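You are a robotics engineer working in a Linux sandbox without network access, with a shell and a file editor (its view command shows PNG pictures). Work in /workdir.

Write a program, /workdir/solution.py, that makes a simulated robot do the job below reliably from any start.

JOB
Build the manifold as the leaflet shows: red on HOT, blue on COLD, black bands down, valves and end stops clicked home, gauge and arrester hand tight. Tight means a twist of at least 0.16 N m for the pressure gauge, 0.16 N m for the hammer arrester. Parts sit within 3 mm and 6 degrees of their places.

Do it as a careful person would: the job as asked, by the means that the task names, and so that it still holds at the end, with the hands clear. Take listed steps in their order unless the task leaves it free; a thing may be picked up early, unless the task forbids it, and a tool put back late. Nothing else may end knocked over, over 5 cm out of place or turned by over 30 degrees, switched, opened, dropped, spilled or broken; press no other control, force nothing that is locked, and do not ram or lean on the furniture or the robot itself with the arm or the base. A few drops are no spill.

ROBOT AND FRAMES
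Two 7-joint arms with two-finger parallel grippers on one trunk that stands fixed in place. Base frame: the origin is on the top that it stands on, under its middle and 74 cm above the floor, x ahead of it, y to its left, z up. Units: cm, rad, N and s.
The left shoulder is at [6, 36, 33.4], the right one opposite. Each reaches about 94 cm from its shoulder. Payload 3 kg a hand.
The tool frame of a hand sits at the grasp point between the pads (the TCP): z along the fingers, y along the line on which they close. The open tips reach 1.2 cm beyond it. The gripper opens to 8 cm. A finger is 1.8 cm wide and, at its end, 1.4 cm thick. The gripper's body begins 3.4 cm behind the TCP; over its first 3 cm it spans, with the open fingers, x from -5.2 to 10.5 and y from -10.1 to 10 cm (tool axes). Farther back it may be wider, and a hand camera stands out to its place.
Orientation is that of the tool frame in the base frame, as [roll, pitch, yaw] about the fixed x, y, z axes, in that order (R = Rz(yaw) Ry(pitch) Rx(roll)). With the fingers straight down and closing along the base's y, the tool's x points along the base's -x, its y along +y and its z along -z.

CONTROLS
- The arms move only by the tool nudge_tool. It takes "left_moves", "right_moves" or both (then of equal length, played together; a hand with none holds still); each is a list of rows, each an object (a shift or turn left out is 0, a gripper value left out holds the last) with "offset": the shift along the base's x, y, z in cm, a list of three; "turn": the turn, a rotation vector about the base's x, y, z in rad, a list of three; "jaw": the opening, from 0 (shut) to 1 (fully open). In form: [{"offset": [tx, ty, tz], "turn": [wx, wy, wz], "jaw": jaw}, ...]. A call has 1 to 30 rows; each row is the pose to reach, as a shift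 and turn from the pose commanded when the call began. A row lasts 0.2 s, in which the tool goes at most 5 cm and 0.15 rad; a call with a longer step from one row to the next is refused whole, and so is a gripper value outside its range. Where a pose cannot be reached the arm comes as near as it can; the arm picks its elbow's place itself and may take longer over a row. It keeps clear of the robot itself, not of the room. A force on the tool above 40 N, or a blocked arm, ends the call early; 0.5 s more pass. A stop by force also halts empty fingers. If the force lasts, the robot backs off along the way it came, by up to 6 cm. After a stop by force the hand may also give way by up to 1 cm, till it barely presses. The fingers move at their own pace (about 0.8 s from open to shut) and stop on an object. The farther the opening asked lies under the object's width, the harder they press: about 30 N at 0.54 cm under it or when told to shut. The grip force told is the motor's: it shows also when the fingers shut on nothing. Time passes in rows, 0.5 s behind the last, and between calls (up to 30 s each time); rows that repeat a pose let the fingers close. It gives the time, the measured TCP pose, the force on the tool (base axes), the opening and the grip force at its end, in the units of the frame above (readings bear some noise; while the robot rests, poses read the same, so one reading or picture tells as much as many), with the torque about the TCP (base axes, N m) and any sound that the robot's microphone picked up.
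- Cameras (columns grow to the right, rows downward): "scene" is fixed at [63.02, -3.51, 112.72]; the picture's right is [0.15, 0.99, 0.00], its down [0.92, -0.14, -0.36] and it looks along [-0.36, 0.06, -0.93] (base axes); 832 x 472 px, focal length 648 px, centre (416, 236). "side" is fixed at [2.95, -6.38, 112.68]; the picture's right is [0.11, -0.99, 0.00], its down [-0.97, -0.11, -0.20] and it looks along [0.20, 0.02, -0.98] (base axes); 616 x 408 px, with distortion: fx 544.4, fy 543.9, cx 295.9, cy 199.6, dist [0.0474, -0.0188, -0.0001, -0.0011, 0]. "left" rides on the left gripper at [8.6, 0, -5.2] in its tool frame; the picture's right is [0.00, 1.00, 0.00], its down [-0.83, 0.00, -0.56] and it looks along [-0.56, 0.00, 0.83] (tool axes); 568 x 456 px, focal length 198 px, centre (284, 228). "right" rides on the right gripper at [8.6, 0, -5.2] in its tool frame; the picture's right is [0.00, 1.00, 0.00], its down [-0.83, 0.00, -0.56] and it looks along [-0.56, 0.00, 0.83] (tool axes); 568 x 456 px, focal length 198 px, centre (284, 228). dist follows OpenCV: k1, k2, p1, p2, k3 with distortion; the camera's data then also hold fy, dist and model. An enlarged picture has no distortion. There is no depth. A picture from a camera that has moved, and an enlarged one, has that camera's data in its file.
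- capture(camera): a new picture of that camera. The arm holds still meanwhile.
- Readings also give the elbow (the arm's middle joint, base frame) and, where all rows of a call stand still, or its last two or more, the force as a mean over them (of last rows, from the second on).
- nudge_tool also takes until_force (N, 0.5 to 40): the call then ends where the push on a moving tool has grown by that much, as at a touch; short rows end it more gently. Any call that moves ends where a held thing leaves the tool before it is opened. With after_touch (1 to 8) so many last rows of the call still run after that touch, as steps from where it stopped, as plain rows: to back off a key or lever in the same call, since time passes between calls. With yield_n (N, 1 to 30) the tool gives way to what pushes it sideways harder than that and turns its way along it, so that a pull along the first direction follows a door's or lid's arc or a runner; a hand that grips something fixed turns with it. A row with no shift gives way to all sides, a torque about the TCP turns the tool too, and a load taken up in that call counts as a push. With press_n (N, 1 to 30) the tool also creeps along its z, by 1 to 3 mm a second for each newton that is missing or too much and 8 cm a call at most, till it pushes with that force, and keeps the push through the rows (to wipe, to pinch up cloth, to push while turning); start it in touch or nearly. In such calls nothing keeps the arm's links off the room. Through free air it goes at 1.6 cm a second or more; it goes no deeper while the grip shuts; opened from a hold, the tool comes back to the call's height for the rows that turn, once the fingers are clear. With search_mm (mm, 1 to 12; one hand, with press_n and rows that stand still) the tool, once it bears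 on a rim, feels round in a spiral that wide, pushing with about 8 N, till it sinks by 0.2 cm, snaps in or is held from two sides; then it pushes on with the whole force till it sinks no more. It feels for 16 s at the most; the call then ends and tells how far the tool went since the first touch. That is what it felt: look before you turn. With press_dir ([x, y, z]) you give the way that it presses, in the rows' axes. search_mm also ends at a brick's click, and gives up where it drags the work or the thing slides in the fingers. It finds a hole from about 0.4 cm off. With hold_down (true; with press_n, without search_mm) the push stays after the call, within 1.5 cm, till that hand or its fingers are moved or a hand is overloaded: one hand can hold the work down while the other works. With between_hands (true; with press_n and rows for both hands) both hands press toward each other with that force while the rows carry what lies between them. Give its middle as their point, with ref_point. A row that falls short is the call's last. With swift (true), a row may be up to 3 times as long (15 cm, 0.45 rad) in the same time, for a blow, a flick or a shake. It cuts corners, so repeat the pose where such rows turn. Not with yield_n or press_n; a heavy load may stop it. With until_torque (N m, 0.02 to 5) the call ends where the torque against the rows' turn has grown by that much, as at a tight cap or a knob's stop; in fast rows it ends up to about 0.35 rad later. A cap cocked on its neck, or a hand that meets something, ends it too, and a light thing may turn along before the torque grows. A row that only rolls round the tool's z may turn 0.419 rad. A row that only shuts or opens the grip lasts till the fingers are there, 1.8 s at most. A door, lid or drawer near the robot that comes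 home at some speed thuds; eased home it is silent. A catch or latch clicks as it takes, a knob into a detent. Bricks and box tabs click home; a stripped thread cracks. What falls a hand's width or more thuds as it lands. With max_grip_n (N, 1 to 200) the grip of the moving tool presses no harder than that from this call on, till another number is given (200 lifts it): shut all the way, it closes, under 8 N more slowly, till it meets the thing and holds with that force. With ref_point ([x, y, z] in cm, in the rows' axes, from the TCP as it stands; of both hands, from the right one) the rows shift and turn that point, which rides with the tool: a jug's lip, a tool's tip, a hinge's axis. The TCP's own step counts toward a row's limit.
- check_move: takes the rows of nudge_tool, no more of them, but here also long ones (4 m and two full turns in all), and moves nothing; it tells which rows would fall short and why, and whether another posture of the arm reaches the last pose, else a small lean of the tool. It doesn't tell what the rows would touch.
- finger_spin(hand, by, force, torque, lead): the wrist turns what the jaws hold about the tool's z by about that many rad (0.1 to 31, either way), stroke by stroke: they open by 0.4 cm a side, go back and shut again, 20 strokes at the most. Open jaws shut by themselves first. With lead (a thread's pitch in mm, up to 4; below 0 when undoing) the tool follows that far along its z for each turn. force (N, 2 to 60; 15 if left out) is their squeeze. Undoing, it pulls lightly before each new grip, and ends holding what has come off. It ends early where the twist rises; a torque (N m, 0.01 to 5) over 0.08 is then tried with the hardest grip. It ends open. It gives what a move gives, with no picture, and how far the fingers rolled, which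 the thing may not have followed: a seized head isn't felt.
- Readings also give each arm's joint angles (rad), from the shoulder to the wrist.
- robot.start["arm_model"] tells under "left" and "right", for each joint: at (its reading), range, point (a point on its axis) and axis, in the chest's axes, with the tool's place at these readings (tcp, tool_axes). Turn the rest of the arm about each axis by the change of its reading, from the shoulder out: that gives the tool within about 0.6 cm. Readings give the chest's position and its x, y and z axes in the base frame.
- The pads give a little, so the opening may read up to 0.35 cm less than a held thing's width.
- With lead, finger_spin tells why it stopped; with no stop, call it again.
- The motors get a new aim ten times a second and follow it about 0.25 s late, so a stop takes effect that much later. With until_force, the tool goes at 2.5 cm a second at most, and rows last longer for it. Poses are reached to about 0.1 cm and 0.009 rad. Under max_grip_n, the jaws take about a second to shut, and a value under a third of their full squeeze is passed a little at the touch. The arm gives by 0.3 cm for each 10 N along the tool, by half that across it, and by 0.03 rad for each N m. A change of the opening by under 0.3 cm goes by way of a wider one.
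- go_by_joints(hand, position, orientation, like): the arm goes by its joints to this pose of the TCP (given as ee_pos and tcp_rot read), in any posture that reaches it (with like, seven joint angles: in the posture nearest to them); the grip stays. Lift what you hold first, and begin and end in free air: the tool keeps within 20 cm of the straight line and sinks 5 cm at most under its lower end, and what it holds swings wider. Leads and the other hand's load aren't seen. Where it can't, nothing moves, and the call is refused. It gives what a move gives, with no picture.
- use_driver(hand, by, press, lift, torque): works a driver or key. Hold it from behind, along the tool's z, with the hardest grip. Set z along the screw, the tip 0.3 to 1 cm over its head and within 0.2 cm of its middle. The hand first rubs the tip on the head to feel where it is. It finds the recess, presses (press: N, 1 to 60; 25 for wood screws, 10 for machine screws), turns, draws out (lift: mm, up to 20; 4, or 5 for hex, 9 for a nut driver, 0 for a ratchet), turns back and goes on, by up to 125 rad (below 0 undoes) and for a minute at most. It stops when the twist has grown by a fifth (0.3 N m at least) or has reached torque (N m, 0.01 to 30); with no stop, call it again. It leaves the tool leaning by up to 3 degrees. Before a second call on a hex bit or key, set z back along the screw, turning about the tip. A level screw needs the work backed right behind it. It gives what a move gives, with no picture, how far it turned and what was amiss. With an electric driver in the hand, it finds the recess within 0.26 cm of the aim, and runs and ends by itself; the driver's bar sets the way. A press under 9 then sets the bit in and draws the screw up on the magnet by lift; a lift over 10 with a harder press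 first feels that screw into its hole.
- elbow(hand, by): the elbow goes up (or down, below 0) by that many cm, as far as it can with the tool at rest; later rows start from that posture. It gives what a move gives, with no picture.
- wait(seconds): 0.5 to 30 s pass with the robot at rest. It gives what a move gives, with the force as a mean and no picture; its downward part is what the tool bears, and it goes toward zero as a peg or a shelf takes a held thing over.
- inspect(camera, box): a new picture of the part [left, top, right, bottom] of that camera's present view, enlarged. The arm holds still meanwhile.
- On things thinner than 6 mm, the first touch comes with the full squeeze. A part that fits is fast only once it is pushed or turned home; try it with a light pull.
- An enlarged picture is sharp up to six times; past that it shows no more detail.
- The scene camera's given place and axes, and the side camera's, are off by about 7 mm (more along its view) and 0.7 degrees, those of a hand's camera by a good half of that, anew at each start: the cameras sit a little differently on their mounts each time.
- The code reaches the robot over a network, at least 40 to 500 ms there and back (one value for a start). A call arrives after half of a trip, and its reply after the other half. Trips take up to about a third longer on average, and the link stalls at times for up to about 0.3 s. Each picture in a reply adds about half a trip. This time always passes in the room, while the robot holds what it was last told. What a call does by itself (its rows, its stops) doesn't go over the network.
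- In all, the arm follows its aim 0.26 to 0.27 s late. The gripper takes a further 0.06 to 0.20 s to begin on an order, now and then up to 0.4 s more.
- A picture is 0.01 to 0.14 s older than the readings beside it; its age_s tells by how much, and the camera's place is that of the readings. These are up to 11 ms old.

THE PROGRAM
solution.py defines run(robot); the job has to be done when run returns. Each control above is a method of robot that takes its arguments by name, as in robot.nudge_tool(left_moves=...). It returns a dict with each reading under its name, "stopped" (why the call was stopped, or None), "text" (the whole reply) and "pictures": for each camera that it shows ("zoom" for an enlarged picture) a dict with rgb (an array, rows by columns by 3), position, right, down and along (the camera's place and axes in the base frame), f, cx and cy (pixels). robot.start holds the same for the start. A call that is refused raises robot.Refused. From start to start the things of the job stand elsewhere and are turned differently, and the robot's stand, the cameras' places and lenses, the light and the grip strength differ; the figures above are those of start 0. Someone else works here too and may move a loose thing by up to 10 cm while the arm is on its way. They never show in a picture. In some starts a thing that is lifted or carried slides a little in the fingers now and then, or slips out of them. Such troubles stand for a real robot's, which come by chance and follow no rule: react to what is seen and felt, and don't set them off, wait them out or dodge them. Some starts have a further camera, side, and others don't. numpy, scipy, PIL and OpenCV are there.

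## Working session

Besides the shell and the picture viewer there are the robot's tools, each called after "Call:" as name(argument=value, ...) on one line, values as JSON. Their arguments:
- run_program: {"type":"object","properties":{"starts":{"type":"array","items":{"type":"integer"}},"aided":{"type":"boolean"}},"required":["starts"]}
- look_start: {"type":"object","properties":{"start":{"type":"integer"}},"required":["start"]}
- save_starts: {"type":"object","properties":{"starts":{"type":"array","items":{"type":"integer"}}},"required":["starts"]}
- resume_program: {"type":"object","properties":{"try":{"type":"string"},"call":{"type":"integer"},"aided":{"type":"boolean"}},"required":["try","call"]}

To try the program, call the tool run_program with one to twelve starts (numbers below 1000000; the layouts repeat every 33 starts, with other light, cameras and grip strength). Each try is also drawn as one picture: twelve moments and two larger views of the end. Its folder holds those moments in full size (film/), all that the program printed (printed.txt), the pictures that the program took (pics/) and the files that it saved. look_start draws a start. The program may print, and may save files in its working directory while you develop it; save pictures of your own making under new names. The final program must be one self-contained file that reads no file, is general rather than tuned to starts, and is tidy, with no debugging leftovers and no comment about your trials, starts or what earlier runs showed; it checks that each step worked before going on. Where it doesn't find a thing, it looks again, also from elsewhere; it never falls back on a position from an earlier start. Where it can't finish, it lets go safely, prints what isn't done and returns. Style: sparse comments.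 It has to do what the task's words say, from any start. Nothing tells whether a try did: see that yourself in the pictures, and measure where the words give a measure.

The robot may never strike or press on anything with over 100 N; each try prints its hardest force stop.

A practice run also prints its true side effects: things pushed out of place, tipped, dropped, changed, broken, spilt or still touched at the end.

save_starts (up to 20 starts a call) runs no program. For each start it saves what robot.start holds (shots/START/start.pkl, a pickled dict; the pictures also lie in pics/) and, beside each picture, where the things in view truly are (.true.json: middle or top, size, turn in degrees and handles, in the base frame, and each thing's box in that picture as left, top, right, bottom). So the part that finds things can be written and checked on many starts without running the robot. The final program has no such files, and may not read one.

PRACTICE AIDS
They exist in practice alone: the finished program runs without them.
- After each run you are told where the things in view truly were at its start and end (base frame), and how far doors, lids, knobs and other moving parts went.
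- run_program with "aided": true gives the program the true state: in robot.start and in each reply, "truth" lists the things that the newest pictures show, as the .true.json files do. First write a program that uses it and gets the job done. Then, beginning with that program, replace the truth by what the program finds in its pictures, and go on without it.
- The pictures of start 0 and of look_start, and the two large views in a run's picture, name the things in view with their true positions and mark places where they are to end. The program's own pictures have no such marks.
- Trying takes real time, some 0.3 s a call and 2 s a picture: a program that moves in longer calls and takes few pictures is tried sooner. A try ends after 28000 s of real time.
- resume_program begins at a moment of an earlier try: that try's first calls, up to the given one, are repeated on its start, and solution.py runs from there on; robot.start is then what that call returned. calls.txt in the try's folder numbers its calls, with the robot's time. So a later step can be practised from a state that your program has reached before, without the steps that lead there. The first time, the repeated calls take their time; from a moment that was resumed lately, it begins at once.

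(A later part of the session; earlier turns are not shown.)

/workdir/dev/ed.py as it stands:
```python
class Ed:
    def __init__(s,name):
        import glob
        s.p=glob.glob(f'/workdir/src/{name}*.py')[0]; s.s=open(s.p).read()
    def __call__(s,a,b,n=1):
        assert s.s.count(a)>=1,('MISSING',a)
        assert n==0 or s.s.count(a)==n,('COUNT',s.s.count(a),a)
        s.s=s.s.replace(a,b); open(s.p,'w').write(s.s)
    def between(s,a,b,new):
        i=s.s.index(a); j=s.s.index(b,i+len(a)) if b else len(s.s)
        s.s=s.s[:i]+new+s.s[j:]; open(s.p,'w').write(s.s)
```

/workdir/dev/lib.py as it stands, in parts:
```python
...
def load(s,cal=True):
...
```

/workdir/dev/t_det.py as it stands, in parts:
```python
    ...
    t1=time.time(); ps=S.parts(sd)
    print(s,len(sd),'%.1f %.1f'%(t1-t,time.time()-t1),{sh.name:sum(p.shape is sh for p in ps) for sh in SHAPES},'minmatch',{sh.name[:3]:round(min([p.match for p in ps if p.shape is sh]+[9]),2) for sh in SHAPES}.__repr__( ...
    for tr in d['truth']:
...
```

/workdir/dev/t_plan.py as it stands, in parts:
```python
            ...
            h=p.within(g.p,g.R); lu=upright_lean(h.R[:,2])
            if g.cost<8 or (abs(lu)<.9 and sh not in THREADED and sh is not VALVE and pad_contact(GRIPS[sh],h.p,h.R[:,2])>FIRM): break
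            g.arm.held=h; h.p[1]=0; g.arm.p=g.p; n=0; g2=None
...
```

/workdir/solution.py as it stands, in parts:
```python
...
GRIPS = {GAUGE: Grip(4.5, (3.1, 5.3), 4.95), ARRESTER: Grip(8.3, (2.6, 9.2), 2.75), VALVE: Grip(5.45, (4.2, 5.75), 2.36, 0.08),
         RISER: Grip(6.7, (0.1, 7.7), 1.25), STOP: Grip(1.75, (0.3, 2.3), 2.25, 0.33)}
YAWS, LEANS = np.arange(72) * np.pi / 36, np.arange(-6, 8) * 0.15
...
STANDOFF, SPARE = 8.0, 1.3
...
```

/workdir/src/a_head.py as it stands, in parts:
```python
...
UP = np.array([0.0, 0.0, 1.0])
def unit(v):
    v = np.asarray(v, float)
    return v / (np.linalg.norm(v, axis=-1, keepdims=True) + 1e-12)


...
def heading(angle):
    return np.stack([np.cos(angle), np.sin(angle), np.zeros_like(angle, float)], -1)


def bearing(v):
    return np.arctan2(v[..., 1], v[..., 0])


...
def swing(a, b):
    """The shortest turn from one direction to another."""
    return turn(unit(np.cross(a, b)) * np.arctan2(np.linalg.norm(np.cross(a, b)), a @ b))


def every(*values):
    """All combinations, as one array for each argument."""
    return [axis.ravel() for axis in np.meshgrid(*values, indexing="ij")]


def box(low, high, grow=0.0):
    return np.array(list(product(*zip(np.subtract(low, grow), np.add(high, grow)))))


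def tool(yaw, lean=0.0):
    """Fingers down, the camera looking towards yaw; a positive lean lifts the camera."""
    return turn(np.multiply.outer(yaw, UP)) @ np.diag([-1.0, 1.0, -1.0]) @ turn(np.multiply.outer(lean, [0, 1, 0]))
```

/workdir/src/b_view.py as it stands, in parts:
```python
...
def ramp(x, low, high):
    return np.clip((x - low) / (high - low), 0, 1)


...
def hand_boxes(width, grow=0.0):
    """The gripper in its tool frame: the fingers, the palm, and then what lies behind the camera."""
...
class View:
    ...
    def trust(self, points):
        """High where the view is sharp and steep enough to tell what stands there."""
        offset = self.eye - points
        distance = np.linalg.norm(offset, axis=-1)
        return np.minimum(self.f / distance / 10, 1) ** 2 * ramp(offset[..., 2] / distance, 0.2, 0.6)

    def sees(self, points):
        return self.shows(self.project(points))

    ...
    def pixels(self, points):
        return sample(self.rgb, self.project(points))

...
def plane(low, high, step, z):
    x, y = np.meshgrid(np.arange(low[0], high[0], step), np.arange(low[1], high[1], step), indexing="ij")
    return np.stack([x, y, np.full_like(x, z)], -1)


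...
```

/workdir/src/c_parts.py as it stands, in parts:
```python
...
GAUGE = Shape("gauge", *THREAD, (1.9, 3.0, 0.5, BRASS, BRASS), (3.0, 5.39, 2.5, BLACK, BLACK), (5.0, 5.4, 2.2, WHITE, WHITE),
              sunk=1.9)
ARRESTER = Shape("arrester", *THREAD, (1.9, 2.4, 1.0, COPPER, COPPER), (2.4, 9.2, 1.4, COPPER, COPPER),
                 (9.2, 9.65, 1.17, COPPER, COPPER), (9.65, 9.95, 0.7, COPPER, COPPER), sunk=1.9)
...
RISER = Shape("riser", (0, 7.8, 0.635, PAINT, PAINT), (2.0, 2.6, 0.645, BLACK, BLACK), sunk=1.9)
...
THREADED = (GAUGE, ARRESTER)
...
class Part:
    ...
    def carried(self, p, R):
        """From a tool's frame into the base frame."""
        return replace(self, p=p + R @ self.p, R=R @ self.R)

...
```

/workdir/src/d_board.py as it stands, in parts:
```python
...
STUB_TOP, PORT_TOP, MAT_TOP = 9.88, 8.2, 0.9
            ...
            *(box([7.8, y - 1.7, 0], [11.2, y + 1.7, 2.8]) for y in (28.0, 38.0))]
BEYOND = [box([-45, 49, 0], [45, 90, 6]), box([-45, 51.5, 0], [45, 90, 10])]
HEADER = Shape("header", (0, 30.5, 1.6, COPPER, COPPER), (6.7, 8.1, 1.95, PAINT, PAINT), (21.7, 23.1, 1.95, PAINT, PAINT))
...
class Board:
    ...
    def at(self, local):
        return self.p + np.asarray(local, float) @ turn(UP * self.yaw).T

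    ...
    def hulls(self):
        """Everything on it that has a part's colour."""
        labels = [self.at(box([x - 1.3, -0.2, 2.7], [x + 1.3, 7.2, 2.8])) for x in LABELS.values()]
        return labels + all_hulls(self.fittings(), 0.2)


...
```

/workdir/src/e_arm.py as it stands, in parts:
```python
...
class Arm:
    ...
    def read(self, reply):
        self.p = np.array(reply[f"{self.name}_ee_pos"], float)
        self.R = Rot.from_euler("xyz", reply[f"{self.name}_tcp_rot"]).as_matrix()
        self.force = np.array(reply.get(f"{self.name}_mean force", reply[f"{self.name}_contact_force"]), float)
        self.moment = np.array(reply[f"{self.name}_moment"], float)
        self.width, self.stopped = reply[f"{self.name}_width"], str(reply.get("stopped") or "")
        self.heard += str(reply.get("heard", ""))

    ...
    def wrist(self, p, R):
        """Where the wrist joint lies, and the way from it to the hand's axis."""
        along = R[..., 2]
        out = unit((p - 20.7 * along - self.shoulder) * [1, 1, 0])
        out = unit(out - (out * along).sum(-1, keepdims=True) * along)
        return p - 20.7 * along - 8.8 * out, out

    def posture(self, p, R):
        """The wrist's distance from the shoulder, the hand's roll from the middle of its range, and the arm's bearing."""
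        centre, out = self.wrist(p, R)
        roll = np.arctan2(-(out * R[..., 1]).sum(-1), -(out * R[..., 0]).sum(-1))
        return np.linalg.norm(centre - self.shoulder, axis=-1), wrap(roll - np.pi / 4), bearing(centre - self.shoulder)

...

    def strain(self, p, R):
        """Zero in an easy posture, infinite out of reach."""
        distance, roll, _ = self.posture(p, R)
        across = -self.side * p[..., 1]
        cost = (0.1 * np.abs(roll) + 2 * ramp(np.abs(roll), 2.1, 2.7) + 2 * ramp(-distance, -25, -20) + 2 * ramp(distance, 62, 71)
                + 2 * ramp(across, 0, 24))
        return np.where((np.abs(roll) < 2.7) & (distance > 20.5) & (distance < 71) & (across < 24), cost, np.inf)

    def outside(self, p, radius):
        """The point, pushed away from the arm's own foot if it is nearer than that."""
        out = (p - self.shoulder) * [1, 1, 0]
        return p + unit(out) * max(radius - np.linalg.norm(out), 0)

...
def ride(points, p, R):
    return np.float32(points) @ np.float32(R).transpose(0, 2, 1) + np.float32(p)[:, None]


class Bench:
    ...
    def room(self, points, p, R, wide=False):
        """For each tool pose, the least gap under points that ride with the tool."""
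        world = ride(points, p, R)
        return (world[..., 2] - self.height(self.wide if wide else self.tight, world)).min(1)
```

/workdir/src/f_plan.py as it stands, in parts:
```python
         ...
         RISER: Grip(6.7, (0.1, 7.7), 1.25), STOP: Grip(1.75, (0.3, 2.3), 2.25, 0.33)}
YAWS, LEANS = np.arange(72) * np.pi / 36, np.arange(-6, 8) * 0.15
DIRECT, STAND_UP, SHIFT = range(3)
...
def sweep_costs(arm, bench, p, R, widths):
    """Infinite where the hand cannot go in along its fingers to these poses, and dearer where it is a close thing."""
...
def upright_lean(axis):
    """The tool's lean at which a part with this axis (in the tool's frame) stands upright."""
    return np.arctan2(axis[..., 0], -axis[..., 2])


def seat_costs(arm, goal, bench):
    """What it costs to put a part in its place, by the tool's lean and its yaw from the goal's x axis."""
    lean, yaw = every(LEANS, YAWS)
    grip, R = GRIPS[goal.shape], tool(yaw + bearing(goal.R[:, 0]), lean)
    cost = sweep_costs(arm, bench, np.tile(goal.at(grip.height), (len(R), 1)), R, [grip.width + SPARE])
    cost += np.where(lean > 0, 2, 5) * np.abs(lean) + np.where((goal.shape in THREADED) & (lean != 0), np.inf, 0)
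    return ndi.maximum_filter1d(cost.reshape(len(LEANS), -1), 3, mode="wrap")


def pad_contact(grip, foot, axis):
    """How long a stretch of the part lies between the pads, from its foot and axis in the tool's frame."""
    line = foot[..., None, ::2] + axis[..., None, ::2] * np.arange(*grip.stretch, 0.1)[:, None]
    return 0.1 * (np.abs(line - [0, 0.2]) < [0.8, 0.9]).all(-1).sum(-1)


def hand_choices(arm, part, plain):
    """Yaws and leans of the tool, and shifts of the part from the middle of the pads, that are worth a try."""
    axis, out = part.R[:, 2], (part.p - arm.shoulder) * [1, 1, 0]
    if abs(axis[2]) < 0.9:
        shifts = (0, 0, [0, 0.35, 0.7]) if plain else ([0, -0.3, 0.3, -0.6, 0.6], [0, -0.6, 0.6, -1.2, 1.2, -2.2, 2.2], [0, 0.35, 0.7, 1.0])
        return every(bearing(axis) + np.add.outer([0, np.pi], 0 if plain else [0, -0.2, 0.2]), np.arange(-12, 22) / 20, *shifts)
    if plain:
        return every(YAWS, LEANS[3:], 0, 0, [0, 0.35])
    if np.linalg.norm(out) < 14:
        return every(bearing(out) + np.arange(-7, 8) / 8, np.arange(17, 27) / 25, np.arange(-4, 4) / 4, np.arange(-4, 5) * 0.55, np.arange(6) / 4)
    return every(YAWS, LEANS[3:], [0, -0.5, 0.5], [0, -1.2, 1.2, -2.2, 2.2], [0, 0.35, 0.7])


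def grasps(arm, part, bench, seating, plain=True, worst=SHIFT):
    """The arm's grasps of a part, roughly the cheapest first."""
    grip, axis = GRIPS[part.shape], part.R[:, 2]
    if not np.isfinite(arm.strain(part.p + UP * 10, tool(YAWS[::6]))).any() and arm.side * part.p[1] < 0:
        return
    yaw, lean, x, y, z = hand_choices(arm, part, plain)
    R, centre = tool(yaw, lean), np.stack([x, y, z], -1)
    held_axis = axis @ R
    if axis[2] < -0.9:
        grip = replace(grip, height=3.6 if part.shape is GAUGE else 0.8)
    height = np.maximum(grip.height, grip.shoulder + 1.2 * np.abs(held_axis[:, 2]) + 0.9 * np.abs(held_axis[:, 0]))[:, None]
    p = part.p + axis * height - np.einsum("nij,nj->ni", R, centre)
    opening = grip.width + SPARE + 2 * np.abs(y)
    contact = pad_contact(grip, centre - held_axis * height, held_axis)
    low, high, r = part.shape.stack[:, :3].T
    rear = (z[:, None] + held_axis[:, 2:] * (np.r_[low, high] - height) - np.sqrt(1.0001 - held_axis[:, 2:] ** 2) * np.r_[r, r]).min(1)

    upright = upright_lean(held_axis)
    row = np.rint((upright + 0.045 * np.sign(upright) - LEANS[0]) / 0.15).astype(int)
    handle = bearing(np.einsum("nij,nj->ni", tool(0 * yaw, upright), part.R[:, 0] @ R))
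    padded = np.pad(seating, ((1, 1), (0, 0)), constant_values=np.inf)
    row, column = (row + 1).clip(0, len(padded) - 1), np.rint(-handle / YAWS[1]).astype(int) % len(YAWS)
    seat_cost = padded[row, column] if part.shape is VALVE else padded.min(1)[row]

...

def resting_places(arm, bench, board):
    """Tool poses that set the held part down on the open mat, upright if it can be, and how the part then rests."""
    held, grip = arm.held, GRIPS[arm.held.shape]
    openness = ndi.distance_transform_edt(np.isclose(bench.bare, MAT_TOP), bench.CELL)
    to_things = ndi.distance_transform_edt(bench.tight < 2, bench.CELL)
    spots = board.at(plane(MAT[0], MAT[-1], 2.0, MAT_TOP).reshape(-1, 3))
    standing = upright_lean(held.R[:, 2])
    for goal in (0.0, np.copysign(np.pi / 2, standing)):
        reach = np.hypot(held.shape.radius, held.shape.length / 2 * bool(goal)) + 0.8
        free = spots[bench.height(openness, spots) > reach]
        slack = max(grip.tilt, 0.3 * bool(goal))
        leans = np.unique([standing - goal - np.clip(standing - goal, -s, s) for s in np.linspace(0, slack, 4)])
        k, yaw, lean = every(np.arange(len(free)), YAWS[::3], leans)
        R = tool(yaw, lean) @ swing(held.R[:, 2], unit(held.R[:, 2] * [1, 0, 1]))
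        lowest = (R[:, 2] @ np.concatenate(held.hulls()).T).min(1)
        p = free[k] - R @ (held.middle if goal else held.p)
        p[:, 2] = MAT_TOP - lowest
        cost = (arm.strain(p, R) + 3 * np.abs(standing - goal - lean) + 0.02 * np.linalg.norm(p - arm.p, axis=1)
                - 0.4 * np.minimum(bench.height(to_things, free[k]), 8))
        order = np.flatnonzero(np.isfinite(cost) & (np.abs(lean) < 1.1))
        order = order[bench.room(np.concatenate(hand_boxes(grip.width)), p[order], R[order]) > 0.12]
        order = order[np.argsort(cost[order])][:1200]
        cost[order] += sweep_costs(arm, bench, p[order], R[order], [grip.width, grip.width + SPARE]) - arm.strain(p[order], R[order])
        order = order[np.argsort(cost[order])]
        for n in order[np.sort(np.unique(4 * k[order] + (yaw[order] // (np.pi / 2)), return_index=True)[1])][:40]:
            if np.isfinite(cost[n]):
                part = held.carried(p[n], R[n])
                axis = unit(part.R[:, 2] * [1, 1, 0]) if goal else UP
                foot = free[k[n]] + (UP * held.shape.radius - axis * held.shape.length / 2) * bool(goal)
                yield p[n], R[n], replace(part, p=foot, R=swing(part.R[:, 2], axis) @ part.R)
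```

```bash
cd /workdir; cat > dev/t_ortho.py <<'E'
exec(open('dev/lib.py').read())
ims=[]
for s,z in((18,5.),(12,5.),(3,5.)):
    d,cams,vs,b=load(s)
    g=np.float32(b.at(plane((-30,18),(40,70),0.125,z)))
    best=np.zeros(g.shape[:2]); im=np.zeros(g.shape,np.uint8)
    for v in vs:
        w=v.sees(g)*v.trust(g)+1e-3*v.sees(g); m=w>best; im[m]=v.pixels(g)[m]; best=np.maximum(best,w)
    for y in(30,40,50,60): im[:,int((y-18)*8)]=(0,255,0)
    for x in range(-20,40,10): im[int((x+30)*8)]=(0,255,0)
    ims.append(im)
cv2.imwrite('v/a.png',np.hstack(ims)[:,:,::-1])
E
timeout 100 python3 dev/t_ortho.py
```

```text
(no output)
```

View /workdir/v/a.png

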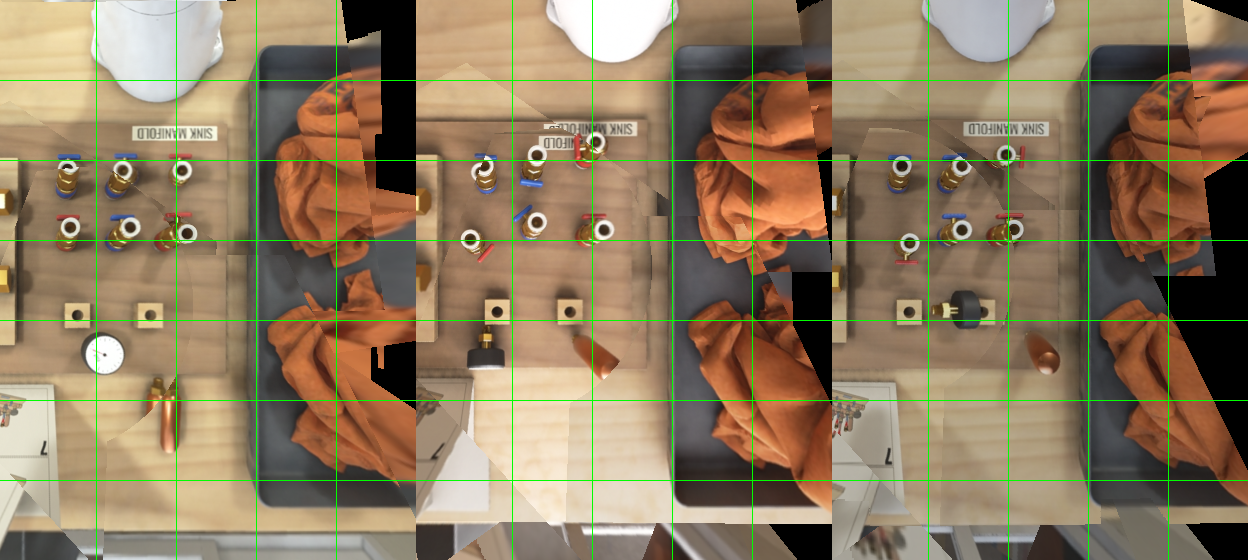

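```bash
cd /workdir; cat > /tmp/e2.py <<'E'
exec(open('/workdir/dev/ed.py').read())
e=Ed('d_')
e('BEYOND = [box([-45, 49, 0], [45, 90, 6]), box([-45, 51.5, 0], [45, 90, 10])]','TRAY = [box([-26, 49.9, 0], [35, 90, 5.3]), box([-26, 51.5, 0], [35, 90, 9.5])]\nTABLE = box([-26, -40.5, 0], [32, 49, 0])')
e=Ed('e_')
e.between('    def strain(','    def outside(','''    def strain(self, p, R):
        """Zero in an easy posture, infinite out of reach."""
        distance, roll, towards = self.posture(p, R)
        centre, out = self.wrist(p, R)
        dip = (np.arccos(np.minimum((distance ** 2 + 475) / (78.6 * distance), 1)) + 0.21
               - np.arcsin((centre[..., 2] - self.shoulder[2]) / distance))
        bend = np.cos(dip) * (heading(towards) * out).sum(-1) - np.sin(dip) * out[..., 2]
        limits = [(np.abs(roll), 2.1, 2.7), (-distance, -25, -20.5), (distance, 62, 71), (-self.side * p[..., 1], 0, 24), (-bend, 0.1, 0.5)]
        return 0.1 * np.abs(roll) + sum(np.where(value < most, 2 * ramp(value, easy, most), np.inf) for value, easy, most in limits)

''')
e=Ed('f_')
e('np.arange(-6, 8) * 0.15','np.arange(-7, 8) * 0.15')
e('LEANS[3:]','LEANS[4:]',0)
e('np.where((goal.shape in THREADED) & (lean != 0), np.inf, 0)','4 * (goal.shape in THREADED) * (lean != 0)')
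e.between('    if abs(axis[2]) < 0.9:\n        shifts','def grasps(','''    height = GRIPS[part.shape].height
    if abs(axis[2]) < 0.9:
        leans = np.arange(-12, 22) / 20
        if plain:
            return every(bearing(axis) + [0, np.pi], leans, [0, -0.3, -0.6], 0, [0, 0.35], height)
        heights = [height, height - 1.5, height - 3] if part.shape in (RISER, ARRESTER) else height
        return every(bearing(axis) + np.add.outer([0, np.pi], [0, -0.2, 0.2]), leans, np.arange(-3, 3) / 4, [0, -0.6, 0.6, -1.2, 1.2, -2.2, 2.2],
                     [0, 0.35, 0.7, 1.0], heights)
    if axis[2] < 0:
        height = 3.9 if part.shape is GAUGE else 0.8
    if plain:
        return every(YAWS, LEANS[4:], 0, 0, [0, 0.35], height)
    if np.linalg.norm(out) < 14:
        return every(bearing(out) + np.arange(-7, 8) / 8, np.arange(17, 27) / 25, np.arange(-4, 3) / 4, np.arange(-4, 5) * 0.55, np.arange(6) / 4, height)
    return every(YAWS, LEANS[4:], [0, -0.5, 0.5], [0, -1.2, 1.2, -2.2, 2.2], [0, 0.35, 0.7], height)


''')
e('"""Yaws and leans of the tool, and shifts of the part from the middle of the pads, that are worth a try."""','"""Yaws and leans of the tool, shifts of the part from the middle of the pads, and heights on it that are worth a try."""')
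e('yaw, lean, x, y, z = hand_choices','yaw, lean, x, y, z, height = hand_choices')
e.between('    if axis[2] < -0.9:\n        grip = replace','    p = part.p + axis * height','''    if axis[2] > -0.9:
        height = np.maximum(height, grip.shoulder + 1.2 * np.abs(held_axis[:, 2]) + 0.9 * np.abs(held_axis[:, 0]))
    height = height[:, None]
''')
e('''    line = foot[..., None, ::2] + axis[..., None, ::2] * np.arange(*grip.stretch, 0.1)[:, None]
    return 0.1 * (np.abs(line - [0, 0.2]) < [0.8, 0.9]).all(-1).sum(-1)
''','''    ends = (np.array([[-0.8, -0.7], [0.8, 1.1]]) - foot[..., None, ::2]) / (axis[..., None, ::2] + 1e-9)
    return np.minimum(ends.max(-2).min(-1), grip.stretch[1]) - np.maximum(ends.min(-2).max(-1), grip.stretch[0])
''')
e('(np.r_[low, high] - height)','(np.r_[low, high] - height)')
e.between('def resting_places(',None,'''def resting_places(arm, bench, board):
    """Tool poses that set the held part down in the open, upright if it can be, and how the part then rests."""
    held, grip = arm.held, GRIPS[arm.held.shape]
    openness = sum(ndi.distance_transform_edt(np.isclose(bench.bare, level), bench.CELL) for level in (0, MAT_TOP))
    to_things = ndi.distance_transform_edt(bench.bare < 2, bench.CELL)
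    spots = board.at(plane(TABLE[0] + 4, TABLE[-1] - 3, 2.0, 0.0).reshape(-1, 3))
    spots = spots[np.linalg.norm((spots - arm.shoulder)[:, :2], axis=1) > 17]
    spots[:, 2] = bench.height(bench.bare, spots)
    standing = upright_lean(held.R[:, 2])
    for goal in (0.0, np.copysign(np.pi / 2, standing)):
        free = spots[bench.height(openness, spots) > np.hypot(held.shape.radius, held.shape.length / 2 * bool(goal)) + 0.8]
        slack = max(grip.tilt, 0.3 * bool(goal))
        leans = np.unique([standing - goal - np.clip(standing - goal, -s, s) for s in np.linspace(0, slack, 4)])
        k, yaw, lean = every(np.arange(len(free)), YAWS[::3], leans[np.abs(leans) < 1.1])
        R = tool(yaw, lean) @ swing(held.R[:, 2], unit(held.R[:, 2] * [1, 0, 1])) if len(k) else np.zeros((0, 3, 3))
        p = free[k] - R @ (held.middle if goal else held.p)
        p[:, 2] = free[k, 2] - ride(np.concatenate(held.hulls()[:4])[::2], 0 * p, R)[..., 2].min(1)
        cost = (3 * np.abs(standing - goal - lean) + 0.02 * np.linalg.norm(p - arm.p, axis=1) - free[k, 2]
                - 0.3 * np.minimum(bench.height(to_things, free[k]), 10) - 0.3 * np.minimum(bench.height(openness, free[k]), 5))
        order = np.flatnonzero(np.isfinite(arm.strain(p, R)) & (bench.room(np.concatenate(hand_boxes(grip.width)), p, R) > 0.12))
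        order = order[np.argsort(cost[order] + arm.strain(p[order], R[order]))]
        order = order[np.sort(np.unique(8 * k[order] + yaw[order] // (np.pi / 4), return_index=True)[1])]
        for batch in np.array_split(order, len(order) // 200 + 1):
            cost[batch] += sweep_costs(arm, bench, p[batch], R[batch], [grip.width, grip.width + SPARE])
            for n in batch[np.argsort(cost[batch])][:12]:
                if np.isfinite(cost[n]):
                    part = held.carried(p[n], R[n])
                    axis = unit(part.R[:, 2] * [1, 1, 0]) if goal else UP
                    foot = free[k[n]] + (UP * held.shape.radius - axis * held.shape.length / 2) * bool(goal)
                    yield p[n], R[n], replace(part, p=foot, R=swing(part.R[:, 2], axis) @ part.R)


''')
e('p[:, 2] = free[k, 2] - ride(np.concatenate(held.hulls()[:4])[::2], 0 * p, R)[..., 2].min(1)','p[:, 2] = free[k, 2] - (R[:len(leans), 2] @ np.concatenate(held.hulls()).T).min(1)[np.arange(len(k)) % len(leans)]')
e('''        k, yaw, lean = every(np.arange(len(free)), YAWS[::3], leans[np.abs(leans) < 1.1])
        R = tool(yaw, lean) @ swing(held.R[:, 2], unit(held.R[:, 2] * [1, 0, 1])) if len(k) else np.zeros((0, 3, 3))
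''','''        leans = leans[np.abs(leans) < 1.1]
        if not len(leans):
            continue
        k, yaw, lean = every(np.arange(len(free)), YAWS[::3], leans)
        R = tool(yaw, lean) @ swing(held.R[:, 2], unit(held.R[:, 2] * [1, 0, 1]))
''')
e=Ed('../dev/t_plan')
e('BEYOND','TRAY')
e("abs(lu)<.9 and sh not in THREADED and sh","abs(lu)<1 and sh")
E
python3 /tmp/e2.py; timeout 550 python3 dev/t_plan.py 0 3 4 6 12 14 18 21 22 23 2>&1 | sed 's/array//g; s/np.float64//g' | cut -c1-190
```

```text
  no arrester
   0 end stop [ 17.3 -36.8   2.1]  ('right', 10.9, (-0.07, 0.96), ([-0.5, -0. ,  0.7]), ([-0.036])) 2.7
0  l0 l.75 l.45 l.30 l.60 l.75 l.45 r0 r0 r.15 r0 r0 r0 r0 r.45 r.96 l.15 r.60 r.45 25 s
   3 gauge [46.5 32.1  3.3] [-0.  1.  0.] ('left', 20.5, (1.59, 0.35), ([-0.3,  0. , -0. ]), ([9.])) 1.1
      -> 5 (([65.5, 36. ,  2.5]), (1.57, 0.36), ([0., 1., 0.]), 'then', (11.2), (1.57, 0.65)) 1.2
   3 gauge [65.5 36.   2.5] [0. 1. 0.] ('left', 11.2, (1.57, 0.65), ([-0.,  0., -0.]), ([9.])) 1.4
   3 end stop [ 19.5 -32.4   0.9] [1. 0. 0.] ('right', 25.2, (-0.16, 0.65), ([-0.7, -2.2,  0.4]), ([-0.025])) 0.9
3  l.35 l.65 l0 l0 l.45 l.15 l.60 l.45 l.15 r0 r0 r0 r0 r0 r0 r.30 r.15 r.60 r0 r.65 r0 20 s
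   4 end stop [ 18.5 -23.2   1. ] [ 1. -0.  0.] ('right', 8.4, (-0.01, 0.65), ([-0.6,  0. ,  0.3]), ([3.161])) 2.7
4  l0 l0 l.15 l.75 l.15 l.60 l.75 l0 r0 r0 r0 r0 r0 r0 r.65 r.45 r.30 l0 r0 r-.15 23 s
   6 end stop [ 13.9 -17.3   1.2] [ 1. -0.  0.] ('right', 11.9, (0.16, 0.5), ([-0.5, -0. ,  0.4]), ([2.632])) 3.6
      -> 1 (([ 28.5, -30. ,   2. ]), (0.99, 0.52), ([ 0.7,  0.7, -0. ]), 'then', (7.2), (0.79, 0.8)) 5.2
   6 end stop [ 28.5 -30.    2. ] [ 0.7  0.7 -0. ] ('right', 6.7, (0.79, 0.8), ([-0.8,  0. , -0. ]), ([9.719])) 5.5
6  l0 l0 l.75 l.30 l.45 l.60 l.60 l.45 r0 r0 r.15 r0 r0 r0 r.75 r.50 r.80 r.30 r.30 r0 r.60 20 s
   12 gauge [51.5 20.   2.8] [0.9 0.  0.3] ('right', 16.8, (0.02, 0.2), ([ 0., -0.,  0.]), ([9.])) 1.2
      -> 1 (([ 15.5, -13. ,   2.5]), (0.79, 0.52), ([0.7, 0.7, 0. ]), 'then', (10.2), (0.79, 0.8)) 1.4
   12 gauge [ 15.5 -13.    2.5] [0.7 0.7 0. ] ('right', 10.2, (0.79, 0.8), ([0., 0., 0.]), ([12.814])) 1.8
   12 end stop [ 38.9 -32.5   2.8] [0.7 0.6 0.3] None 0.7
12  r.20 r.80 l0 l.60 l0 l.15 l.30 l.60 l.15 r0 r0 r0 r0 r0 r0 r.88 r.30 r0 r.45 r.15 16 s
   14 valve [29.8 44.4  3.9]  ('left', 6.9, (-3.14, -0.15), ([-0.5, -0. ,  0.4]), ([11.732])) 0.8
   14 end stop [54.5 -5.   2.1]  None 3.1
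14  l0 l0 l.60 l0 l0 l-.15 l.45 l.15 r0 r0 r0 r0 r0 r0 r.75 r.45 r.15 r.45 r.60 19 s
   18 arrester [56.1 38.   1.3] [ 1. -0. -0.] ('left', 21.8, (-0.04, 0.0), ([-3. , -0. ,  0.8]), ([9.])) 7.6
      -> 12 None 7.9
   18 end stop [49.6 -5.9  2.1]  None 4.6
   18 end stop [ 14.2 -21.6   1.1] [ 1.   0.  -0.1] ('left', 22.0, (0.04, 0.05), ([-0.6, -0. ,  0.3]), ([9.])) 7.3
      -> 15 (([36.5, 32. ,  2. ]), (2.09, -0.03), ([-0.5,  0.9, -0. ]), 'then', (10.8), (2.09, 0.65)) 7.6
   18 end stop [36.5 32.   2. ] [-0.5  0.9 -0. ] ('left', 10.8, (2.09, 0.65), ([-0.5, -0. ,  0.3]), ([9.])) 7.9
18  l0 l0 l.75 l.45 l.30 l.45 l.75 l.45 r0 r0 r.15 r0 r0 r0 r0 r.75 r.45 r.60 l.05 l.65 34 s
   21 end stop [ 17.1 -37.2   1.2]  ('right', 20.8, (0.52, 0.8), ([-0.5,  2.2,  0.7]), ([-0.283])) 6.3
21  l0 l0 l.15 l.60 l0 l.15 l.45 l.15 r0 r0 r0 r0 r0 r0 r.45 r.60 l.15 r.80 r.15 r.60 24 s
   22 end stop [ 49.  -13.1   2.1]  ('right', 7.8, (0.26, -0.3), ([0. , 1.2, 0.3]), ([9.])) 5.0
   22 end stop [ 13.5 -16.9   1.1] [ 1.   0.1 -0. ] ('right', 21.3, (0.05, 0.5), ([-0.5, -0. ,  0.3]), ([1.824])) 5.3
      -> 1 (([ 26.5, -36. ,   2. ]), (0.0, 0.5), ([ 1., -0., -0.]), 'then', (8.3), (0.0, 0.8)) 8.5
   22 end stop [ 26.5 -36.    2. ] [ 1. -0. -0.] ('right', 7.8, (0.0, 0.8), ([-0.8,  0. ,  0. ]), ([7.004])) 8.8
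22  l0 l0 l.75 l.45 l.15 l.45 l.45 l.45 r0 r0 r.15 r0 r0 r0 r0 r.60 r-.30 r.50 r.80 r.75 r.30 29 s
   23 valve [27.1 34.3  3.9]  ('left', 5.7, (1.05, 0.6), ([-0.1,  0. ,  0.2]), ([3.744])) 0.8
   23 end stop [ 16.9 -35.8   1.2]  ('right', 28.4, (0.64, 0.8), ([-0.3,  2.2,  1. ]), ([-0.229])) 2.6
23  l0 l0 l.15 l.15 l.60 l.15 l.60 l0 r0 r0 r0 r0 r0 r0 r0 r.80 r.75 r.15 r.45 r0 19 s
```

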